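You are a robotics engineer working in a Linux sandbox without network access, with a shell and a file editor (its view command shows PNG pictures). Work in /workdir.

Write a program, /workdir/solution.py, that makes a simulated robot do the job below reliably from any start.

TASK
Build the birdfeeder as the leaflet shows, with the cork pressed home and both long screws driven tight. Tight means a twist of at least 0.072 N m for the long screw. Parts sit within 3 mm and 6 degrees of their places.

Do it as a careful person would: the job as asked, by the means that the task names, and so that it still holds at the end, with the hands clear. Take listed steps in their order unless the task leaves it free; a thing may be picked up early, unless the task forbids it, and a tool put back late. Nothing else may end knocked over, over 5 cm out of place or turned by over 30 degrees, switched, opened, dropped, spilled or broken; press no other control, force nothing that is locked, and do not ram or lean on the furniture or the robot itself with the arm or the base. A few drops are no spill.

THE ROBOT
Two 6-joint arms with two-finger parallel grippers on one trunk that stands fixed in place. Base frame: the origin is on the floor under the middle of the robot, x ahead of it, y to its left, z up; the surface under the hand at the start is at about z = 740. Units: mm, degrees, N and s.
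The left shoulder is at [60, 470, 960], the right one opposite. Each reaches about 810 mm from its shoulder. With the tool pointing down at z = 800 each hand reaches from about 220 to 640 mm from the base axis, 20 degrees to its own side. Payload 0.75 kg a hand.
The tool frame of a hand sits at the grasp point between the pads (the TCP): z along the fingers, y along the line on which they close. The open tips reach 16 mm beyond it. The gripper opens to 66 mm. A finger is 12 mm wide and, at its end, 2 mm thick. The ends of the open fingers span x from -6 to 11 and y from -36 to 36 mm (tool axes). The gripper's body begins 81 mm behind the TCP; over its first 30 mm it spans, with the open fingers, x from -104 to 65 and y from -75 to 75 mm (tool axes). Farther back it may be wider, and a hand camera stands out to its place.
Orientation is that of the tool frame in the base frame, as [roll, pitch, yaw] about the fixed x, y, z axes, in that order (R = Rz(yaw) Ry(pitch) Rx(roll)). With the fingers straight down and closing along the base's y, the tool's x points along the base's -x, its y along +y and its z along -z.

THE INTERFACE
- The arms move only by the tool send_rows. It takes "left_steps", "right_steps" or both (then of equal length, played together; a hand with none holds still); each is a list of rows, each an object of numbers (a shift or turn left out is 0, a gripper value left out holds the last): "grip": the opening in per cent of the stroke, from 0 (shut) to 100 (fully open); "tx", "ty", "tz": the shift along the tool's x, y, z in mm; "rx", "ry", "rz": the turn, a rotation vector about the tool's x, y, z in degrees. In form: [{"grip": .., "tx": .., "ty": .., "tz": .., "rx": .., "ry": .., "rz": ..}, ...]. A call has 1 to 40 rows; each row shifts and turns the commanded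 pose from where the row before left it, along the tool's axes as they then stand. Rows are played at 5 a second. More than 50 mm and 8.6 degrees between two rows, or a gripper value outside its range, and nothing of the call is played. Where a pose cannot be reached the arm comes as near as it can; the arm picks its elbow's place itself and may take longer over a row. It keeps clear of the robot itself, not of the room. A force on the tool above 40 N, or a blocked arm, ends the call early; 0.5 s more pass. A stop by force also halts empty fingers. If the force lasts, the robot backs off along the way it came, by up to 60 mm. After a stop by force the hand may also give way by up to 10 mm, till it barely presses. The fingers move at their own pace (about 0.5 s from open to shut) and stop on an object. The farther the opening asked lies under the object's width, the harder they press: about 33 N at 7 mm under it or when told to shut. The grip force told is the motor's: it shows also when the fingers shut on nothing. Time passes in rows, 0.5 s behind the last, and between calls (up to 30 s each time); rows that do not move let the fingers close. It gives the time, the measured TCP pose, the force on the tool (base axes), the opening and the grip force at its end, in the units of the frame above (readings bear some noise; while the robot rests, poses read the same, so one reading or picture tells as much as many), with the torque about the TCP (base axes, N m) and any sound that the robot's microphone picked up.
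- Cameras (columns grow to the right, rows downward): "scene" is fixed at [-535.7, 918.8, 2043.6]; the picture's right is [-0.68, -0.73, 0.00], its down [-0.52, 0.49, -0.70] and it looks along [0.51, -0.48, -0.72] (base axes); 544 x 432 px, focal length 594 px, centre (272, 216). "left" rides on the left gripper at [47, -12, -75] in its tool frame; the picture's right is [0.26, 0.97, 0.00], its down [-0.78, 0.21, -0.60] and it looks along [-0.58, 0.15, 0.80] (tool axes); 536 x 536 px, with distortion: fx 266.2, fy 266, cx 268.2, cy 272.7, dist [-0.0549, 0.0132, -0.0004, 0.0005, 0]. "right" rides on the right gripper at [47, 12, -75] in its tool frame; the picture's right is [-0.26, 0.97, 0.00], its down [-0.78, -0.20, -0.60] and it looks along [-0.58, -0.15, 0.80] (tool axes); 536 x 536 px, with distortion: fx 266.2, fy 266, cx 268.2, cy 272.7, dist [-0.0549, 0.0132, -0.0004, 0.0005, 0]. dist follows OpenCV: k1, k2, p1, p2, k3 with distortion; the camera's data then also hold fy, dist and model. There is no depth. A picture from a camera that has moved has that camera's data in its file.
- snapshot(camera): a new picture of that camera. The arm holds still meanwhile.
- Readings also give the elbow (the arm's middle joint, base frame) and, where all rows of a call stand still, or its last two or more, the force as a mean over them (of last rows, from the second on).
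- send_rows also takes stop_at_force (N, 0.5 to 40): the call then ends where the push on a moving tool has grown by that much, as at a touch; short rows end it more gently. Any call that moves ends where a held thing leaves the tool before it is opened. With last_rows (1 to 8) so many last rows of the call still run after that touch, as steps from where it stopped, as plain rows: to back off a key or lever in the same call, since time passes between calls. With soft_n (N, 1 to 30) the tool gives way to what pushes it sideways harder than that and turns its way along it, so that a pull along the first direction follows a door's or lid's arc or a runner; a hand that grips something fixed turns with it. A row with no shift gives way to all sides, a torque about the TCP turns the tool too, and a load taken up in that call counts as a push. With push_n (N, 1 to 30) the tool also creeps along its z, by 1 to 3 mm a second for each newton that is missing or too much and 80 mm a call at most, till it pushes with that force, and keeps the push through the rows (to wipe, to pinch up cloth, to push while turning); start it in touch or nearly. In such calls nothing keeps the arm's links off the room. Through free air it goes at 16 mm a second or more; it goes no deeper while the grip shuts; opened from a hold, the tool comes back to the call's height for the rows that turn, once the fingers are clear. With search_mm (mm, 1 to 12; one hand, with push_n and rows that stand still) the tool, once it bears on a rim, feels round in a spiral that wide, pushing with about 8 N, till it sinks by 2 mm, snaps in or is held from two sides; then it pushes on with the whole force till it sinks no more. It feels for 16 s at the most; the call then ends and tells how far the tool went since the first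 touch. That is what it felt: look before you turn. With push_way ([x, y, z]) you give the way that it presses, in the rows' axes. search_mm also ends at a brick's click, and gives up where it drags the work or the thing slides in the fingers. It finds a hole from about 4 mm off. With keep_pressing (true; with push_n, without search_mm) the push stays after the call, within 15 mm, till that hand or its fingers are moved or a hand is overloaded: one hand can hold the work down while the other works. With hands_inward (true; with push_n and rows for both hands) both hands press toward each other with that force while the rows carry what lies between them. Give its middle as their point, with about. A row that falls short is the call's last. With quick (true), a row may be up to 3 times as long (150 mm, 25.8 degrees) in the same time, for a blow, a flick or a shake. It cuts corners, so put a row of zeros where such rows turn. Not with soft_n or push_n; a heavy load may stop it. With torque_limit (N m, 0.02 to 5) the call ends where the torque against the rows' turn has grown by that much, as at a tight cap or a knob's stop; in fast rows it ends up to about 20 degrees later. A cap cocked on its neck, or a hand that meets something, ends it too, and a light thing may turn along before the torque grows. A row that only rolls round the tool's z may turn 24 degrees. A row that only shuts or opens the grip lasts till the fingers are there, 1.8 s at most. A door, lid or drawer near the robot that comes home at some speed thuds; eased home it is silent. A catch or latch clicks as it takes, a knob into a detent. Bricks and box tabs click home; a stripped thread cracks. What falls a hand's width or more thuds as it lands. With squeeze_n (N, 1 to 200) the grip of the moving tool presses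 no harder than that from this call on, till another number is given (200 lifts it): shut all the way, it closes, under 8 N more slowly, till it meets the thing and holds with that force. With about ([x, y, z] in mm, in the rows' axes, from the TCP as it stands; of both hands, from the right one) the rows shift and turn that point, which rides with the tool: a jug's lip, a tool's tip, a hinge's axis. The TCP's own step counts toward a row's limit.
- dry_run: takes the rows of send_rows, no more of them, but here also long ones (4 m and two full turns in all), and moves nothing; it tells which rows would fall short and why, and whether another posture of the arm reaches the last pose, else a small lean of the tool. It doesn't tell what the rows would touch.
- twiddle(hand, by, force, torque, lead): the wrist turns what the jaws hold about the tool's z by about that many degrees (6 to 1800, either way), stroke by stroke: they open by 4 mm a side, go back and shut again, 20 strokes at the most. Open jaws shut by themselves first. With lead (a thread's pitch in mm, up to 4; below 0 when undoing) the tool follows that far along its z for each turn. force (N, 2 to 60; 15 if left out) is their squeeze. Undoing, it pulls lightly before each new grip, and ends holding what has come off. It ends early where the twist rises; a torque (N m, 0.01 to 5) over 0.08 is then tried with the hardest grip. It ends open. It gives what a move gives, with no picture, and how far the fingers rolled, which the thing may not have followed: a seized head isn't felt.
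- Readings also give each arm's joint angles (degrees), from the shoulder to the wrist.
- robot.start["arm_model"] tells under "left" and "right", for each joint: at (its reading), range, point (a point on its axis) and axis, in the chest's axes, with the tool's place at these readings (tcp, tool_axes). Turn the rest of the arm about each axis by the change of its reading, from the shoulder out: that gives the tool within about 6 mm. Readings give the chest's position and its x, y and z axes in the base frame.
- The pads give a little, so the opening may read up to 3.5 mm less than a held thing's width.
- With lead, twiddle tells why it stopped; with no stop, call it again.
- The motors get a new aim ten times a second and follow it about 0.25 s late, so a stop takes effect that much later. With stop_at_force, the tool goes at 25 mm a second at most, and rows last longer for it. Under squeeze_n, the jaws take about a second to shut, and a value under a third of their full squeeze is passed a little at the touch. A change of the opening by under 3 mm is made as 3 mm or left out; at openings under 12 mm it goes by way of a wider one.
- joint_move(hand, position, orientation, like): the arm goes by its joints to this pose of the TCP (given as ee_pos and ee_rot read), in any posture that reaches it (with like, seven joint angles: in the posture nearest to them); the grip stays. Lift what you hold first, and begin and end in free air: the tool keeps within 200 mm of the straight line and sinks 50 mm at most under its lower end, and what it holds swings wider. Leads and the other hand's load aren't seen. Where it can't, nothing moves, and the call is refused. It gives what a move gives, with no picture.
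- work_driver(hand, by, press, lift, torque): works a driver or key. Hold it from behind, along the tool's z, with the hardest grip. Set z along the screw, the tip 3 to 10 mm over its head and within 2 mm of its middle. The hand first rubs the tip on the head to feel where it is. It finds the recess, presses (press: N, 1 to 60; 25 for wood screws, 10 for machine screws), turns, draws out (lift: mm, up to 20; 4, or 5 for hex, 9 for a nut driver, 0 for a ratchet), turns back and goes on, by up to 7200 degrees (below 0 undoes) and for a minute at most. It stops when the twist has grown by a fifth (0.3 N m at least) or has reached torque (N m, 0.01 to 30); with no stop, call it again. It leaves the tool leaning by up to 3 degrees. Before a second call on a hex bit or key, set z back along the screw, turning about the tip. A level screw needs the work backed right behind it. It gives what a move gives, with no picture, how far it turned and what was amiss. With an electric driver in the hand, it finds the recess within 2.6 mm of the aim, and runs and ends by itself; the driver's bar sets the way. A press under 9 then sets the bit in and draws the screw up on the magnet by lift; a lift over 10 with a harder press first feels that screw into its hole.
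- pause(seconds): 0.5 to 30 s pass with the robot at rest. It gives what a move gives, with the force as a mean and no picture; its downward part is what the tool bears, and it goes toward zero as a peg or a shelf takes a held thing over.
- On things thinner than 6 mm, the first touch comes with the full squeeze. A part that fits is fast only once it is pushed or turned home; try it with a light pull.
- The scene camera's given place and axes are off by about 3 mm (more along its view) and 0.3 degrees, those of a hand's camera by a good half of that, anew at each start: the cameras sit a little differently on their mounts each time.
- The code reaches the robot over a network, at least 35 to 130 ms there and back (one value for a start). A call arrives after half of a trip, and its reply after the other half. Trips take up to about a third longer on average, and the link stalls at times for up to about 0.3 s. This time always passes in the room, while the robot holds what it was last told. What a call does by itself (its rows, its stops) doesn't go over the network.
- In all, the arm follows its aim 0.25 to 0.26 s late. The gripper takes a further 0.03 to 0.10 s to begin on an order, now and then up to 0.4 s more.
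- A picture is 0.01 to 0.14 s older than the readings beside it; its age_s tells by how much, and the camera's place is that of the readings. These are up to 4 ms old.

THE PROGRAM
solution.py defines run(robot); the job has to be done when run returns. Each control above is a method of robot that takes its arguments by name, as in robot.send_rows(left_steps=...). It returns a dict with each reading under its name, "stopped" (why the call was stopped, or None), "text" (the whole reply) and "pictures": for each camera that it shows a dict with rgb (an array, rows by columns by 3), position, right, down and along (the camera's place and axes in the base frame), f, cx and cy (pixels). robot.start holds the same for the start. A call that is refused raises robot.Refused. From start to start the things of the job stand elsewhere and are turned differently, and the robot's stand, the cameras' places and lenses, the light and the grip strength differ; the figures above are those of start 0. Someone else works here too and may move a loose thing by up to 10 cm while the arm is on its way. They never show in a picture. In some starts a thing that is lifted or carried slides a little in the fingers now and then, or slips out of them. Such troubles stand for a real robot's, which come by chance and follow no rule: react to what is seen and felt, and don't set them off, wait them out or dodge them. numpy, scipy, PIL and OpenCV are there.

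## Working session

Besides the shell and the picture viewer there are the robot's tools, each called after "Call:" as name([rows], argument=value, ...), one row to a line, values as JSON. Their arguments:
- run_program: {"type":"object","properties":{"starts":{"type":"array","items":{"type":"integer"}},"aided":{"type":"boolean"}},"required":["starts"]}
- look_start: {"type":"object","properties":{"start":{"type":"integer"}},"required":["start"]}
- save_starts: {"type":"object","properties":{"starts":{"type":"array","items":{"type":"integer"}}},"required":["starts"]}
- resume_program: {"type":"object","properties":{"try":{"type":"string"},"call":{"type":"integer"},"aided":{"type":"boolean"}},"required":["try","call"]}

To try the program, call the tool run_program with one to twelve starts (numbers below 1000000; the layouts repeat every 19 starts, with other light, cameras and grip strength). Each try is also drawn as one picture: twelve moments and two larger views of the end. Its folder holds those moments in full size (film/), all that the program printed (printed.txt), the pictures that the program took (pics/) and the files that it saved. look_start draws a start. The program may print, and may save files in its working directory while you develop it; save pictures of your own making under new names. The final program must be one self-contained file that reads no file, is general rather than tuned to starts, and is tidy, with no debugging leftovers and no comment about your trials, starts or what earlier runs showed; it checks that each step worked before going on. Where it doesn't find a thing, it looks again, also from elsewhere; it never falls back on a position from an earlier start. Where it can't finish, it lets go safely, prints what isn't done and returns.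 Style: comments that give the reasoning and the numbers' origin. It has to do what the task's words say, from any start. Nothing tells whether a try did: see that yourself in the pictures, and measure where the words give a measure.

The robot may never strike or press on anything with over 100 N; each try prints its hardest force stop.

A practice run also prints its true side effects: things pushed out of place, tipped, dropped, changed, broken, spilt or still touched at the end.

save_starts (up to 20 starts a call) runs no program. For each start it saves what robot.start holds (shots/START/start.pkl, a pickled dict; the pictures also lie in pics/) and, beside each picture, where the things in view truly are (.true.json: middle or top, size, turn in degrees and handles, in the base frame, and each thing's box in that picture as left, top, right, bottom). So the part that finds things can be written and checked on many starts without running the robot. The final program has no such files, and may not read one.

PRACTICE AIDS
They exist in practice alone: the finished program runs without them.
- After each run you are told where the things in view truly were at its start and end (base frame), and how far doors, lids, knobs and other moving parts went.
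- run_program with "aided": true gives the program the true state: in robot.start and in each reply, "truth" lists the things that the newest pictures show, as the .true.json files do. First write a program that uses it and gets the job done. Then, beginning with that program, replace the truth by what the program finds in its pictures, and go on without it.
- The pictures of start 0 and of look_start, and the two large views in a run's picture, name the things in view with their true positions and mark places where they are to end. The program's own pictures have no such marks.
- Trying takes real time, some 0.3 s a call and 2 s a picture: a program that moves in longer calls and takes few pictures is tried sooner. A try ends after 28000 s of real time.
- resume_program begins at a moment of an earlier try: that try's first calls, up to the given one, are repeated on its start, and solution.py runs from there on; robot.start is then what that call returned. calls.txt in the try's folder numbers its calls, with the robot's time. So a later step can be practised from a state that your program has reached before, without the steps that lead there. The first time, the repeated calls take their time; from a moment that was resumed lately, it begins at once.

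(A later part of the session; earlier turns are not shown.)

```bash
cd /workdir; cat src/d_arm.py src/f_hand.py
```

```text
# ----------------------------------------------------------------------------
# Belief: one Kalman filter over the arms' hidden errors and the poses of all things.
# ----------------------------------------------------------------------------
class Belief:
    """Each member owns a block of the state and has locate(): its pose in the room, and how a change
    of the state twists that pose (in the room's axes)."""
    SIZE = 204  # two arms of 30 numbers, and up to 24 things of 6

    def __init__(self):
        self.P = np.zeros((self.SIZE, self.SIZE))
        self.members, self.used = [], 0

    def enter(self, member, deviations):
        member.block = slice(self.used, self.used + len(deviations))
        self.used += len(deviations)
        self.members.append(member)
        self.reset(member.block, deviations)

    def reset(self, block, deviations):
        self.P[block, :] = self.P[:, block] = 0
        self.loosen(block, deviations)

    def loosen(self, block, deviations):
        self.P[block, block] += np.diag(np.square(deviations)) if np.ndim(deviations) == 1 else deviations

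    def state(self):
        return self.P.copy(), [member.estimate() for member in self.members]

    def restore(self, state):
        self.P = state[0].copy()
        for member, estimate in zip(self.members, state[1]):
            member.estimate(estimate)

    def relative(self, a, b):
        """b's pose in a's frame (the room's if a is None), and how the state twists it in b's own axes."""
        T, J = b.locate()
        Ta, Ja = a.locate() if a else (np.eye(4), 0)
        return inv(Ta) @ T, adjoint(inv(T)) @ (J - Ja)

    def doubt(self, a, b):
        G = self.relative(a, b)[1]
        return G @ self.P @ G.T

    def learn(self, a, b, T, weight, pull=0.0):
        """Takes in that b's pose in a's frame is T, twisted by what solves weight @ twist = pull."""
        total = np.zeros(self.SIZE)
        for _ in range(3):
            now, G = self.relative(a, b)
            PG = self.P @ G.T
            gain = PG @ np.linalg.inv(np.eye(6) + weight @ G @ PG)
            step = gain @ (pull + weight @ (to_twist(inv(now) @ T) + G @ total)) - total
            total += step
            for member in self.members:
                member.nudge(step[member.block])
            if np.abs((G @ step)[3:]).max() < 0.3 * DEG:
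                break
        self.P -= gain @ weight @ PG.T
        self.P = (self.P + self.P.T) / 2


class Thing:
    """Its pose is kept in its parent's frame: the room (None), a hand, or the thing that it sits in."""

    def __init__(self, belief, kind, T, deviations, parent=None):
        self.belief, self.kind, self.shape, self.T, self.parent = belief, kind, kind.shape, T, parent
        self.seat = None     # its place in the base's frame, once it sits there
        self.lost = False
        belief.enter(self, deviations)

    def nudge(self, step):
        if step.any():
            self.T = self.T @ from_twist(step)

    def estimate(self, T=None):
        self.T = self.T if T is None else T
        return self.T

    def carriers(self):
        """Itself, and all that it rests in."""
        return [self] + (self.parent.carriers() if isinstance(self.parent, Thing) else [self.parent])

    def missing(self):
        return any(isinstance(carrier, Thing) and carrier.lost for carrier in self.carriers())

    def pose(self):
        return self.parent.pose() @ self.T if self.parent else self.T

    def locate(self):
        T, J = self.parent.locate() if self.parent else (np.eye(4), np.zeros((6, Belief.SIZE)))
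        T = T @ self.T
        J[:, self.block] += adjoint(T)
        return T, J

    def pass_to(self, parent, deviations):
        """Changes the parent and keeps the pose, which the change disturbs by about the deviations."""
        self.T, G = self.belief.relative(parent, self)
        P = self.belief.P
        P[self.block, :] = G @ P
        P[:, self.block] = P @ G.T
        self.parent = parent
        self.belief.loosen(self.block, deviations)

    def put(self, parent, T, deviations):
        self.parent, self.T = parent, T
        self.belief.reset(self.block, deviations)


# ----------------------------------------------------------------------------
# The arms. Link lengths and joint ranges are those of robot.start["arm_model"].
# ----------------------------------------------------------------------------
UPPER_ARM, FOREARM, WRIST = np.array([60.0, 0, 300]), 300.0, 199.8
LOWEST, HIGHEST = np.array([-175, -104, 2, -175, 8, -175]), np.array([175, 70, 178, 175, 126, 175])
REACH = 594.0  # of 606: closer to the stretched arm the elbow swings far for every millimetre
TIP = np.array([3.5, 0, 16])  # the middle of the fingers' ends
OPENING = 66.0

# The gripper in the tool frame, from the task's figures and from its outline in the hand cameras.
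# A finger's y counts outward from its pad.
FINGER = ([(x, y, 16) for x in (-1.2, 8.7) for y in (0, 1.5)] + [(-23, 5.5, -53), (-23, 27, -53), (20, 5, -37), (20, 22, -37)],
          [(x, y, z) for x, z in ((19, -42), (26, -45), (28, -52), (20, -75), (-30, -75), (-30, -64), (-23, -53))
           for y in (6.5, 26.5)])
GRIPPER_BODY = [box(-38, 28, -76, 76, -108, -75, False), box(-40, 30, -25, 25, -170, -108, False),
                box(-120, -40, -26, 26, -146, -89, False)]

# The stand's table-like top as the robot keeps clear of it, and each arm's turret on it.
STAND = Shape([box(-100, 175, -700, 700, 770, 837, False)] + [drum(95, 2, 837, 1000, (60, s * 470)) for s in SIGNS])


def rotation_y(a):
    c, s = math.cos(a), math.sin(a)
    return np.array([[c, 0, s], [0, 1, 0], [-s, 0, c]])


def rotation_z(a):
    c, s = math.cos(a), math.sin(a)
    return np.array([[c, -s, 0], [s, c, 0], [0, 0, 1]])


class Arm:
    """q holds the six joint angles as they are read. The true arm differs by `error`: an offset and a
    scale error at each joint, a twist of the arm on its stand, one of the camera on the hand, and a
    small twist of the hand that changes with the posture and stands for everything else."""
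    WANDER = spread(0.3, 0.04)
    DEVIATIONS = np.r_[0.7, 0.7, 0.7, 2.5, 2.5, 2.5, [0.12] * 6, spread(4, 0.2), spread(1.5, 0.2), WANDER]

    def __init__(self, belief, name, start):
        self.belief, self.name, self.side = belief, name, 1 if name == 'left' else -1
        self.shoulder = np.array([60.0, 470.0 * self.side, 960.0])
        self.error = np.zeros(30)
        belief.enter(self, self.DEVIATIONS)
        self.held, self.shapes = None, {}
        self.q = self.solve(self.reading(start), strict=False)
        self.width = start[name + '_grip_width']
        self.mount = inv(self.reading(start)) @ given_pose(start['pictures'][name])
        self.lens = Lens(start['pictures'][name])

    def reading(self, reply):
        axes = Rotation.from_euler('xyz', reply[self.name + '_ee_rot'], degrees=True).as_matrix()
        return pose(reply[self.name + '_ee_pos'], axes)

    def links(self, q):
        """The ideal arm: its tool pose, and a point and the axis of each joint."""
        a = np.asarray(q) * DEG
        turret = rotation_z(-self.side * a[0])
        fore = turret @ rotation_y(a[1] + a[2])
        rolled = fore @ rotation_z(-self.side * a[3])
        hand = rolled @ rotation_y(a[4]) @ rotation_z(-self.side * a[5])
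        elbow = self.shoulder + turret @ rotation_y(a[1]) @ UPPER_ARM
        wrist = elbow + FOREARM * fore[:, 2]
        points = np.array([self.shoulder, self.shoulder, elbow, wrist, wrist, wrist])
        axes = np.array([-self.side * EZ, turret[:, 1], turret[:, 1], -self.side * fore[:, 2], rolled[:, 1],
                         -self.side * hand[:, 2]])
        return pose(wrist + WRIST * hand[:, 2], hand), points, axes

    def solve(self, T, strict=True):
        """The ideal arm's joint angles, elbow up; None where the wrist is out of reach."""
        x, y, z = T[:3, 3] - WRIST * T[:3, 2] - self.shoulder
        span, upper = math.sqrt(x * x + y * y + z * z), math.hypot(60, 300)
        if strict and not 120 < span < REACH:
            return None
        azimuth, slope = math.atan2(y, x), math.atan2(math.hypot(x, y), z)
        lower = slope - math.acos(min(1, (upper ** 2 + span ** 2 - FOREARM ** 2) / (2 * upper * span))) - math.atan2(60, 300)
        fore = slope + math.acos(min(1, (FOREARM ** 2 + span ** 2 - upper ** 2) / (2 * FOREARM * span)))
        R = (rotation_z(azimuth) @ rotation_y(fore)).T @ T[:3, :3]
        return np.array([-self.side * azimuth, lower, fore - lower, -self.side * math.atan2(R[1, 2], R[0, 2]),
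                         math.acos(np.clip(R[2, 2], -1, 1)), -self.side * math.atan2(R[2, 1], -R[2, 0])]) / DEG

    def footing(self):
        return pose(self.shoulder) @ from_twist(self.error[12:18]) @ pose(-self.shoulder)

    def bent(self, q):
        return q + self.error[:6] + self.error[6:12] * q / 100

    def pose(self, q=None):
        """Where the tool truly is."""
        return self.footing() @ self.links(self.bent(self.q if q is None else q))[0] @ from_twist(self.error[24:])

    def joints_for(self, T, margin=3.0):
        """The readings at which the tool truly is at T, or None."""
        q = self.solve(inv(self.footing()) @ T @ inv(from_twist(self.error[24:])))
        if q is None:
            return None
        q = (q - self.error[:6]) / (1 + self.error[6:12] / 100)
        return q if (q > LOWEST + margin).all() and (q < HIGHEST - margin).all() and abs(q[3]) < 120 else None

    def locate(self, q=None):
        q = self.q if q is None else q
        _, points, axes = self.links(self.bent(q))
        T, footing = self.pose(q), self.footing()
        joints = adjoint(footing) @ np.c_[np.cross(points, axes), axes].T * DEG
        J = np.zeros((6, Belief.SIZE))
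        J[:, self.block] = np.c_[joints, joints * q / 100, adjoint(footing @ pose(self.shoulder)), np.zeros((6, 6)), adjoint(T)]
        return T, J

    def camera_on_hand(self):
        return self.mount @ from_twist(self.error[18:24])

    def nudge(self, step):
        self.error += step

    def estimate(self, error=None):
        self.error = self.error if error is None else error.copy()
        return self.error.copy()

    def moved_to(self, q):
        """What was learnt of the posture's own error fades over some 40 degrees of joint travel."""
        keep = math.exp(-np.linalg.norm(q - self.q) / 40)
        block = slice(self.block.stop - 6, self.block.stop)
        self.error[24:] *= keep
        self.belief.P[block, :] *= keep
        self.belief.P[:, block] *= keep
        self.belief.loosen(block, self.WANDER * math.sqrt(1 - keep ** 2))
        self.q = q

    def fingers(self, width):
        return [np.array(points) * (1, s, 1) + (0, s * width / 2, 0) for s in SIGNS for points in FINGER]

    def gripper(self, width=None):
        width = int(round(self.width if width is None else width))
        if width not in self.shapes:
            camera = box(28, 65, -12 * self.side - 14, -12 * self.side + 14, -98, -67, False)
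            self.shapes[width] = Shape([Hull(points) for points in self.fingers(width)] + GRIPPER_BODY + [camera])
        return self.shapes[width]

    def load(self):
        return [(self.held.shape, self.held.T)] if self.held else []

    def bones(self, q):
        """Points along the upper arm, forearm and wrist; the links are some 40 mm thick around them."""
        T, points, _ = self.links(self.bent(q))
        return np.vstack([np.linspace(points[1], points[2], 6)[2:], np.linspace(points[2], points[3], 11)[1:],
                          apply(T, (0, 0, -165))])


# ----------------------------------------------------------------------------
# Driving an arm.
# ----------------------------------------------------------------------------
class Trouble(Exception):
    """A step did not work out; it may be tried again."""


DOWN = np.diag([-1.0, 1, -1])
FAST, STEADY, SLOW = 34.0, 12.0, 3.0  # mm a row


def facing(yaw, pitch=0.0, roll=0.0):
    """Tool axes: fingers down, camera looking along the yaw; the pitch swings the fingers that way."""
    return turn(EZ, yaw) @ turn(EY, -pitch) @ turn(EX, roll) @ DOWN


def size_of(step):
    """A step's length in mm, where the 8.6 degrees allowed to a row count as its 50 mm."""
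    twist = to_twist(step)
    return max(np.linalg.norm(twist[:3]), np.linalg.norm(twist[3:]) / DEG * 50 / 8.6)


class Hand(Arm):
    """Each joint is a spring with friction. It trails its aim by a sag, in proportion to gravity's
    torque, and by a band in the direction of travel. Both are added to the aims beforehand; the
    figures are from slow moves to and fro. A millimetre of scatter on each axis remains. A third of it
    belongs to the posture: that share of each free move's error goes into the trim."""
    SAG = np.array([0, 0.16, 0.17, 0.8, 0.31, 0])           # degrees per N m
    BAND = np.array([0.28, 0.12, 0.43, 0.12, 0.11, 0.32])   # degrees; the shoulder's grows with its load

    trim = np.zeros(3)

    def __init__(self, bench, name):
        super().__init__(bench.belief, name, bench.robot.start)
        self.bench, self.grasp = bench, None
        self.aim = None                                      # the commanded pose, while it is known

    def lag(self, q, way):
        T, points, axes = self.links(q)
        weights = [((points[1] + points[2]) / 2, 0.8, 2), ((points[2] + points[3]) / 2, 0.6, 3), (apply(T, (0, 0, -120)), 0.9, 6)]
        if self.held:
            weights.append((apply(T @ self.held.T, self.held.shape.middle), self.held.kind.mass, 6))
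        torque = np.zeros(6)
        for at, mass, joints in weights:
            arm = at - points[:joints]
            torque[:joints] += 9.81e-3 * mass * (axes[:joints, 1] * arm[:, 0] - axes[:joints, 0] * arm[:, 1])
        return (self.BAND + np.r_[0, 0.09 * abs(torque[1]), np.zeros(4)]) * way - self.SAG * torque

    def aim_for(self, q, way=0):
        return shifted(self.links(q + self.lag(q, way))[0], self.trim)

    def grip_of(self, width):
        return float(np.clip(width / OPENING * 100, 0, 100))

    def send(self, rows, **options):
        return self.bench.call('send_rows', **{self.name + '_steps': rows}, **options)

    def resume(self):
        """Makes the commanded pose known: rows only tell changes, a joint move tells the pose itself."""
        aim = self.aim_for(self.q)
        self.bench.call('joint_move', hand=self.name, position=aim[:3, 3].tolist(), like=np.insert(self.q, 2, 0).tolist(),
                        orientation=Rotation.from_matrix(aim[:3, :3]).as_euler('xyz', degrees=True).tolist())
        self.aim = aim

    def play(self, aims, width=None, **options):
        """Sends the commanded poses as rows. A stop, by force or because a held thing is lost, is trouble."""
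        rows = []
        for aim in aims:
            for left in range(math.ceil(size_of(inv(self.aim) @ aim) / 48 + 1e-9), 0, -1):
                twist = to_twist(inv(self.aim) @ aim) / left
                rows.append(dict(zip(('tx', 'ty', 'tz', 'rx', 'ry', 'rz'), np.r_[twist[:3], twist[3:] / DEG].tolist())))
                self.aim = self.aim @ from_twist(twist)
        if width is not None:
            rows[0]['grip'] = self.grip_of(width)
        for first in range(0, len(rows), 40):
            reply = self.send(rows[first:first + 40], **options)
            if reply['stopped']:
                self.aim = self.reading(reply)
                raise Trouble(f"the {self.name} arm was stopped: {reply['stopped']}")

    def run(self, rows, width=None, touch=False):
        """Plays joint angles, a row each. The last row takes the band away again, or the joints would creep on."""
        if self.aim is None:
            self.resume()
        self.trim = self.trim * math.exp(-np.linalg.norm(rows[-1] - self.q) / 30)
        way, aims = np.zeros(6), []
        for before, q in zip([self.q, *rows], rows):
            way = np.clip(way + (q - before) / 0.08, -1, 1)
            aims.append(self.aim_for(q, way))
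        self.play(aims + [aims[-1]] * 2 + [self.aim_for(rows[-1])], width)
        if not touch:
            self.trim = self.trim + np.clip((self.links(rows[-1])[0] - self.links(self.q)[0])[:3, 3], -3, 3) / 3

    def follow(self, path, speed, width=None, touch=False):
        """Runs along joint waypoints, easing in and out."""
        path = np.vstack([self.q, path])
        poses = [self.links(q)[0] for q in path]
        steps = [max(size_of(inv(a) @ b), 5 * np.abs(dq).max()) for a, b, dq in zip(poses, poses[1:], np.diff(path, axis=0))]
        length = np.r_[0, np.cumsum(steps)]
        t = np.linspace(0, 1, 3 + math.ceil(1.5 * length[-1] / speed))[1:]
        self.run(np.stack([np.interp(length[-1] * t * t * (3 - 2 * t), length, joint) for joint in path.T], 1), width, touch)

    def trace(self, poses):
        """Goes slowly from pose to pose, with a row's rest at each so that no corner is cut."""
        rows = [self.q]
        for start, goal in zip([self.pose(), *poses], poses):
            count = 2 if np.linalg.norm((goal - start)[:2, 3]) < 3 else 3
            twist = to_twist(inv(start) @ goal)
            rows += [self.joints_for(start @ from_twist(twist * min(k / count, 1)), 1.0) for k in range(1, count + 2)]
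        if any(q is None for q in rows):
            raise Trouble(f'the {self.name} arm cannot reach')
        self.run(rows[1:], touch=True)

    def straight(self, start, goal, margin=1.0):
        """Joint waypoints along a straight line of the true tool, or None."""
        twist = to_twist(inv(start) @ goal)
        count = 1 + int(size_of(from_twist(twist)) / 12)
        path = [self.joints_for(start @ from_twist(twist * (k + 1) / count), margin) for k in range(count)]
        return None if any(q is None for q in path) else path

    def standoff(self, T, by):
        """The pose drawn back along the fingers and, where that is out of reach, toward the camera's side."""
        poses = (T @ pose((aside, 0, -by)) for aside in (0, 10, 20, 40, 70) if aside < by)
        return next((back for back in poses if self.joints_for(back) is not None), None)

    def go(self, goal, speed=STEADY, width=None, touch=False):
        path = None if goal is None else self.straight(self.pose(), goal)
        if path is None:
            raise Trouble(f'the {self.name} arm cannot reach')
        self.follow(path, speed, width, touch)

    def firm_way(self):
        """The way to aim so that the springy joints press straight down, in the tool's axes."""
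        T, points, axes = self.links(self.q)
        moves = np.cross(axes, apply(T, TIP) - points)
        return T[:3, :3].T @ unit(-(self.SAG * moves[:, 2]) @ moves)

    def withdraw(self, by):
        """A shift in the tool's axes, after a call that has moved the commanded pose by itself."""
        self.aim = None
        self.send([dict(zip(('tx', 'ty', 'tz'), (by / 3).tolist()))] * 3)

    def open_to(self, width):
        reply = self.send([{'grip': self.grip_of(width)}])
        return reply[self.name + '_grip_width']
```

```bash
cd /workdir; cat src/l_moves.py
```

```text
# ----------------------------------------------------------------------------
# Setting a held part in. Seats leave half a millimetre of play and the arms scatter by more, so a
# part goes in as by hand: tilted and off to one side, one corner first, which then slides to the
# seat's wall and leads the rest. The arm's springiness keeps the forces at a few newtons.
# ----------------------------------------------------------------------------
# For each kind: its long axis, the height below which it is safely in, and its poses over the seat as
# (shift along, shift across at the low end and at the high end, height of each end, roll in degrees).
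STROKES = {
    WEDGE: (EX, 3.8, ((3, 2.5, 2.5, 12, 19, 3), (3, 2.5, 2.5, 5.5, 12.5, 3), (-3, 2.5, 2.5, 5.5, 12.5, 3),
                      (-2, 2.5, 2.5, 2, 2, 3), (-1, -3, -3, 2, 2, 3), (0, 0, 0, 0, 0, 0))),
    PERCH: (EX, 5.0, ((3.5, 0, 0, 13, 22, 0), (3.5, 0, 0, 4, 13, 0), (-3.5, 0, 0, 4, 13, 0), (-2, 0, 0, 1, 2, 0),
                      (0, 0, 0, 0, 0, 0))),
    GABLE: (EY, 3.0, ((3, 2.5, 2.5, 12, 19.5, 3), (3, 2.5, 2.5, 6, 13.5, 3), (3, -3, -3, 5.5, 13, 3),
                      (-3, -1, -1, 5, 12.5, 1.5), (-2, 0, 0, 2, 4, 0), (0, 0, 0, -2, -2, 0))),
    # A gable leans outward under a tenth of a newton and falls back by itself. So each end of a pane is
    # lowered clear of its gable, pushed against the face beside the groove, and swept sideways till the
    # groove falls onto it. The first end pushes its gable 7 mm out of the way to let the second down.
    PANE: (EX, 63.0, ((9, 3.5, 3.5, 78, 92, 0), (9, 3.5, 3.5, 63, 80, 0), (2, 3.5, 3.5, 63, 80, 0), (2, -3.5, 0, 63, 80, 0),
                      (-8, 0, 4, 62, 79, 0), (-8, 0, 4, 60, 62, 0), (-1, 0, 4, 60, 61, 0), (-1, 0, -4, 60, 60, 0),
                      (0, 0, 0, 57, 57, 0))),
}


def offset(T, wanted):
    """How a pose lies against the wanted one: the shift in the room's axes, and the turn in degrees."""
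    return T[:3, 3] - wanted[:3, 3], to_twist(T @ inv(wanted))[3:] / DEG


def misfit(shape, T, wanted):
    """The largest shift of the shape's lowest corners, along each of the wanted pose's axes."""
    foot = shape.corners[shape.corners[:, 2] < shape.corners[:, 2].min() + 7]
    return np.abs(apply(inv(wanted) @ T, foot) - foot).max(0)


class Approach:
    """A held thing over its seat, which is given in the pose that frame() tells; the supports are the
    things that this pose rests on. Where it can, the other hand comes to watch from the side."""

    def __init__(self, handling, hand, goal, frame, supports):
        self.handling, self.hand, self.thing, self.goal = handling, hand, hand.held, goal
        self.frame, self.supports = frame, supports
        bench, watcher = handling.bench, handling.bench.other(hand)
        hover, lowest = self.tool(self.over(goal.entry + HOVER)), self.tool(self.over(goal.short))
        postures = [None if T is None else hand.joints_for(T)
                    for T in (hover, lowest, hand.standoff(lowest, hand.grasp.depth + 45))]
        bench.make_way(hand, postures)
        bench.travel(hand, postures[0])
        T = self.over(goal.entry + 3)
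        nearest = min(supports[1:] or supports, key=lambda support: np.linalg.norm((support.pose() - T)[:3, 3]))
        points = watch_points(bench, watcher, self.thing, T, nearest, [q for q in postures if q is not None])
        self.eyes = [hand, watcher] if bench.visit(watcher, [q for _, q in points[:8]]) else [hand]
        self.observe()

    def place(self, move=np.eye(4)):
        return self.frame() @ self.goal.seat @ move @ self.goal.likeness

    def over(self, height, aside=(0, 0)):
        return self.place(pose((*aside, height)))

    def tool(self, T):
        return T @ inv(self.thing.T)

    def height(self):
        return (self.thing.pose() - self.place())[2, 3]

    def miss(self, aside=(0, 0)):
        """How far the thing's tip, or the worse of its screw holes, is off its line."""
        points = [(s * GABLE_X * (self.thing.kind in (ROOF, HANGER)), 0, 0) for s in SIGNS]
        return np.linalg.norm((apply(self.thing.pose(), points) - apply(self.over(0, aside), points))[:, :2], axis=1).max()

    def observe(self):
        seen = self.handling.look(self.eyes, *self.supports, self.thing)
        note('  off', tw(inv(self.place()) @ self.thing.pose()), 'sd', sds(self.thing.belief.doubt(self.supports[0], self.thing)))  # DEV
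        if not seen:
            raise Trouble(f'the {self.thing.kind.name} does not show in the hand')

    def go(self, height, aside=(0, 0), speed=SLOW, touch=True):
        self.hand.go(self.tool(self.over(height, aside)), speed, touch=touch)
        note('  go', height, tw(inv(self.over(height)) @ self.thing.pose()))  # DEV

    def align(self, height, tolerance, aside=(0, 0)):
        """Up to three moves through free air, each of which also improves the hand's trim."""
        for _ in range(3):
            if abs(self.height() - height) < 2.5 and self.miss(aside) < tolerance:
                return
            self.go(height, aside, touch=False)

    def touched(self):
        """After a touch the base may have slid a little."""
        if self.supports[0].kind is BASE:
            self.thing.belief.loosen(self.supports[0].block, lying(BASE, 1.2, 0.6) * (1, 1, 0, 0, 0, 1))
        self.observe()

    def splay(self):
        """The gables' outward lean in all, in degrees; a pane's end that has missed its groove makes 3.5 or more."""
        return -sum(to_twist(inv(t.seat) @ t.T)[4] for t in self.supports if t.kind is GABLE) / DEG

    def stroke(self, sign):
        axis, _, rows = STROKES[self.thing.kind]
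        along, across, length = sign * axis, np.cross(EZ, axis), 2 * self.thing.shape.half @ axis
        poses = []
        for shift, low_y, high_y, low_z, high_z, roll in rows:
            low, high = across * low_y + EZ * low_z, across * high_y + EZ * high_z
            axes = turn(np.cross(along, high - low), 1 / DEG / length) @ turn(np.cross(across, EZ), roll)
            poses.append(self.tool(self.place(pose(shift * along + (low + high) / 2, axes))))
        return poses

    def slide_in(self):
        """Either end may go first: the one that is easier on the arm, and the other after a failure."""
        hand, thing = self.hand, self.thing
        signs = sorted(SIGNS, key=lambda sign: strain(hand, self.stroke(sign)[0]))
        signs = [sign for sign in signs if strain(hand, self.stroke(sign)[0]) < 10] or signs[:1]
        for attempt in range(4):
            sign = signs[attempt % len(signs)]
            hand.go(self.stroke(sign)[0], STEADY / 2)
            self.observe()
            self.handling.settle(hand, lambda: self.stroke(sign)[0], 1.8, 2)
            hand.trace(self.stroke(sign)[1:])
            self.touched()
            note('  splay', self.splay())  # DEV
            if misfit(thing.shape, thing.pose(), self.over(min(self.height(), 0)))[2] < STROKES[thing.kind][1] and self.splay() < 2:
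                return
            hand.go(shifted(hand.pose(), (self.goal.entry + 8 - self.height()) * EZ), STEADY / 2, touch=True)
        raise Trouble(f'the {thing.kind.name} does not go in')

    def lay_on(self):
        """Nothing guides roof and hanger along the ridge, and sliding them would tilt the gables. They are
        set down and lifted again till their holes are within the screws' play, 1.5 mm, of their line."""
        self.go(5, touch=False)
        self.observe()
        for attempt in range(8):
            tolerance = 1.4 + 0.1 * attempt
            self.align(4, tolerance)
            self.go(-2)
            if self.miss() < tolerance:
                self.touched()
                if self.miss() < tolerance + 0.2 and self.height() < 2.5:
                    return
        raise Trouble(f'the {self.thing.kind.name} does not lie true')

    def peck(self, top, bottom, tolerance=1.2):
        """Lowers a shaft from just over a hole's rim. Where it stops on the rim, it is lifted and tried
        again, later with its aim moved round by a millimetre."""
        for attempt in range(12):
            aside = (attempt > 2) * (0.7 + 0.05 * attempt) * np.array([math.cos(2.4 * attempt), math.sin(2.4 * attempt)])
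            self.align(top, tolerance, aside)
            if attempt % 3 == 0:
                self.observe()
                self.align(top, tolerance, aside)
            self.go(bottom, aside)
            if self.height() < bottom + 3:
                return
        raise Trouble(f'the {self.thing.kind.name} does not go in')

    def sink(self):
        """The rest of the way down a groove or hole, in steps that keep a jam's force under 25 N."""
        for height in np.linspace(self.height(), self.goal.short, 2 + int((self.height() - self.goal.short) / 25))[1:]:
            self.go(height, speed=STEADY / 2)
            if self.height() > height + 6:
                raise Trouble(f'the {self.thing.kind.name} sticks')

    def lower(self):
        kind, entry = self.thing.kind, self.goal.entry
        if kind in STROKES:
            self.slide_in()
            if kind is PANE:
                self.sink()
        elif kind in (ROOF, HANGER):
            self.lay_on()
        elif kind is CORK:
            self.peck(entry + 3, entry - 7, 2.0)
        else:
            self.peck(entry + 3, entry - 7)
            if kind is SCREW:
                # Under hanger and roof, 20 mm down, comes the gable's rim, which stands true on the base.
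                self.frame = self.supports[0].pose
                self.peck(entry - 17, entry - 27)
            self.sink()


# ----------------------------------------------------------------------------
# Handling: taking a thing, carrying it and letting go, each step checked by eye.
# ----------------------------------------------------------------------------
class Handling:
    def __init__(self, robot):
        self.bench = Bench(robot)
        self.survey = Survey(self.bench)
        self.belief, self.base = self.bench.belief, None

    def upset(self, thing):
        """The covariance of what may have befallen a thing unnoticed: a slide in the fingers, a tilt in its
        seat, a nudge on the table."""
        if thing.parent in self.bench.hands:
            return scatter_about(inv(thing.T) @ pose(thing.parent.grasp.contact), spread((3, 0.3, 3), (1.5, 5, 1.5)))
        if thing.kind is SCREW and thing.parent is self.base:
            return np.diag(np.square(spread((0.3, 0.3, 6), (0.4, 0.4, 0.1))))
        if thing.seat is None:
            return np.diag(np.square(lying(thing.kind, 6, 4) if thing.parent is None else spread(2.5, 2)))
        if thing.kind in (GABLE, ROOF, HANGER):
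            return np.diag(np.square(spread(0.3, (0.3, 3, 0.3)) if thing.kind is GABLE else lying(thing.kind, 3, 2)))
        return None

    def look(self, eyes, *things):
        """A picture from each of these hands. What a thing rests in is measured before it; tells whether the
        last thing was seen."""
        views = [self.bench.snap(hand) for hand in eyes]
        order = [carrier for thing in things for carrier in reversed(thing.carriers()) if isinstance(carrier, Thing)]
        return {thing: self.bench.measure(views, thing, self.upset(thing)) for thing in dict.fromkeys(order)}[things[-1]]

    def review(self, thing, anchor, *others):
        """Looks at a thing from where an empty hand sees it best against the anchor; tells whether it shows."""
        hands = [hand for hand in self.bench.hands if hand.held is None]
        points = {hand: watch_points(self.bench, hand, thing, thing.pose(), anchor)[:8] for hand in hands}
        for hand in sorted(hands, key=lambda hand: points[hand][0][0] if points[hand] else math.inf):
            if self.bench.visit(hand, [q for _, q in points[hand]]) and self.look([hand], anchor, *others, thing):
                return True
        return False

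    def settle(self, hand, target, tolerance, tries=3):
        """Small moves till the fingers' ends are within the tolerance of where target() has them."""
        for _ in range(tries):
            error = apply(hand.pose(), TIP) - apply(target(), TIP)
            note('  settle', error)  # DEV
            if np.linalg.norm(error / tolerance) < 1:
                return
            hand.go(target(), SLOW)

    def reach_for(self, hand, thing, grasp):
        """Brings the open fingers round the thing. False if it was not where the plan had it."""
        planned = thing.pose() @ grasp.T

        def target():
            return thing.pose() @ grasp.T

        def still_there():
            if not self.look([hand], thing):
                thing.lost = True
            shift, turned = offset(target(), planned)
            return not thing.lost and np.linalg.norm(shift) < 14 and np.linalg.norm(turned) < 9

        postures = [hand.joints_for(T) for T in (hand.standoff(planned, grasp.depth + LOOK), planned)]
        self.bench.make_way(hand, postures)
        self.bench.travel(hand, postures[0], OPENING)
        if not still_there():
            return False
        hand.go(hand.standoff(target(), grasp.depth), width=grasp.opening)
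        if not still_there():
            return False
        self.settle(hand, lambda: hand.standoff(target(), grasp.depth), (3, 3, 5))
        hand.go(target(), STEADY / 2)
        self.settle(hand, target, (2.5, 2.5, 1.2 if thing.kind in (WEDGE, PERCH, CORK, HANGER) else 2.5))
        return True

    def close_on(self, hand, thing, grasp):
        """The pads centre the thing and turn its faces to theirs."""
        width = hand.open_to(0)
        note('grip', thing.kind.name, width, tw(inv(grasp.T) @ inv(thing.pose()) @ hand.pose()))  # DEV
        if not grasp.holds(width):
            hand.open_to(grasp.opening)
            thing.lost = True
            raise Trouble(f'the grasp missed the {thing.kind.name}')
        contact = grasp.T @ pose(grasp.contact)
        thing.pass_to(hand, scatter_about(contact, spread((0.4, 3, 0.4), (3, 0.7, 4))))
        squared = adjoint(inv(contact))
        self.belief.learn(hand, thing, inv(grasp.T), squared.T @ np.diag(spread((30, 0.2, 30), (2, 30, 0.4)) ** -2.0) @ squared)
        hand.held, hand.grasp, thing.seat = thing, grasp, None

    def take(self, hand, thing, grasp):
        if self.reach_for(hand, thing, grasp):
            self.close_on(hand, thing, grasp)
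            hand.go(shifted(hand.pose(), thing.kind.lift * EZ), STEADY / 2, touch=True)
            self.look([hand], thing)

    def let_go(self, hand, parent, deviations):
        """The aim is first taken back to where the hand is, or it would spring forward as it opens."""
        thing, grasp = hand.held, hand.grasp
        hand.play([hand.aim_for(hand.q)])
        thing.pass_to(parent, deviations)
        hand.held = None
        hand.open_to(min(grasp.opening, grasp.size + 10))
        start = hand.pose()
        backs = [hand.standoff(start, grasp.depth + more) for more in (10, 25, 45)]
        hand.go(next((back for back in reversed(backs) if back is not None), None))
        hand.open_to(OPENING)

    def set_down(self, hand, goal):
        """Puts the held thing on the table."""
        thing = hand.held
        postures = [hand.joints_for(shifted(goal.T, height * EZ) @ inv(thing.T)) for height in (HOVER, 0)]
        self.bench.make_way(hand, postures)
        self.bench.travel(hand, postures[0])
        self.look([hand], thing)
        hand.go(shifted(goal.T, -1.5 * EZ) @ inv(thing.T), STEADY / 2, touch=True)
        self.let_go(hand, None, spread(1, 1))
        T = thing.pose()
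        thing.put(None, flat(*T[:2, 3], TABLE, yaw_of(T)) @ thing.kind.rests[0], lying(thing.kind, 3, 3))
        thing.lost = not self.look([hand], thing)

    def anchors(self, kind):
        """The seated parts that a part of that kind rests on or passes through."""
        kinds = {PANE: [GABLE], ROOF: [GABLE], CORK: [ROOF], HANGER: [ROOF], SCREW: [ROOF, HANGER]}.get(kind, [])
        return [thing for thing in self.bench.things if thing.kind in kinds and thing.seat is not None]

    def feeder(self, kind):
        """The base's pose as it counts for that kind. Roof and hanger lie loose and a little off: the cork
        goes with the roof, hanger and screws midway between all the holes that have to line up."""
        frames = [a.pose() @ inv(a.seat) for a in self.anchors(kind) if a.kind is not GABLE]
        frames += [self.base.pose()] * (kind is not CORK or not frames)
        ends = np.mean([apply(T, [(s * GABLE_X, 0, RIDGE) for s in SIGNS]) for T in frames], 0)
        return flat(*ends.mean(0)[:2], self.base.pose()[2, 3], heading(ends[1] - ends[0]))

    def seat(self, hand, goal):
        """Sets the held part in, lets go, and looks whether it sits. The cork stands proud till it is
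        pressed, and a screw till it is driven."""
        thing, kind = hand.held, hand.held.kind
        approach = Approach(self, hand, goal, lambda: self.feeder(kind), [self.base] + self.anchors(kind))
        approach.lower()
        wanted = inv(self.base.pose()) @ approach.place()
        self.let_go(hand, approach.supports[-1] if kind is CORK else self.base, spread(0.6, 0.5))
        if kind is SCREW:
            thing.put(self.base, shifted(wanted, -EZ), spread((0.3, 0.3, 1.2), (0.4, 0.4, 0.1)))
        elif kind in STROKES:
            thing.put(self.base, wanted, spread((0.4, 0.4, 0.3), 0.3))
        seen = self.look(approach.eyes, *approach.supports, thing) or self.review(thing, approach.supports[-1], *approach.supports)
        miss = misfit(thing.shape, thing.pose(), approach.place())
        note('seated?', thing.kind.name, miss, tw(inv(self.base.pose() @ goal.seat @ goal.likeness) @ thing.pose()))  # DEV
        if not seen:
            thing.lost = True
        elif (miss < {CORK: (3, 3, 11), SCREW: (3, 3, 18)}.get(kind, 2.5)).all() and (kind is not PANE or approach.splay() < 2.5):
            thing.seat = goal.seat @ goal.likeness
```

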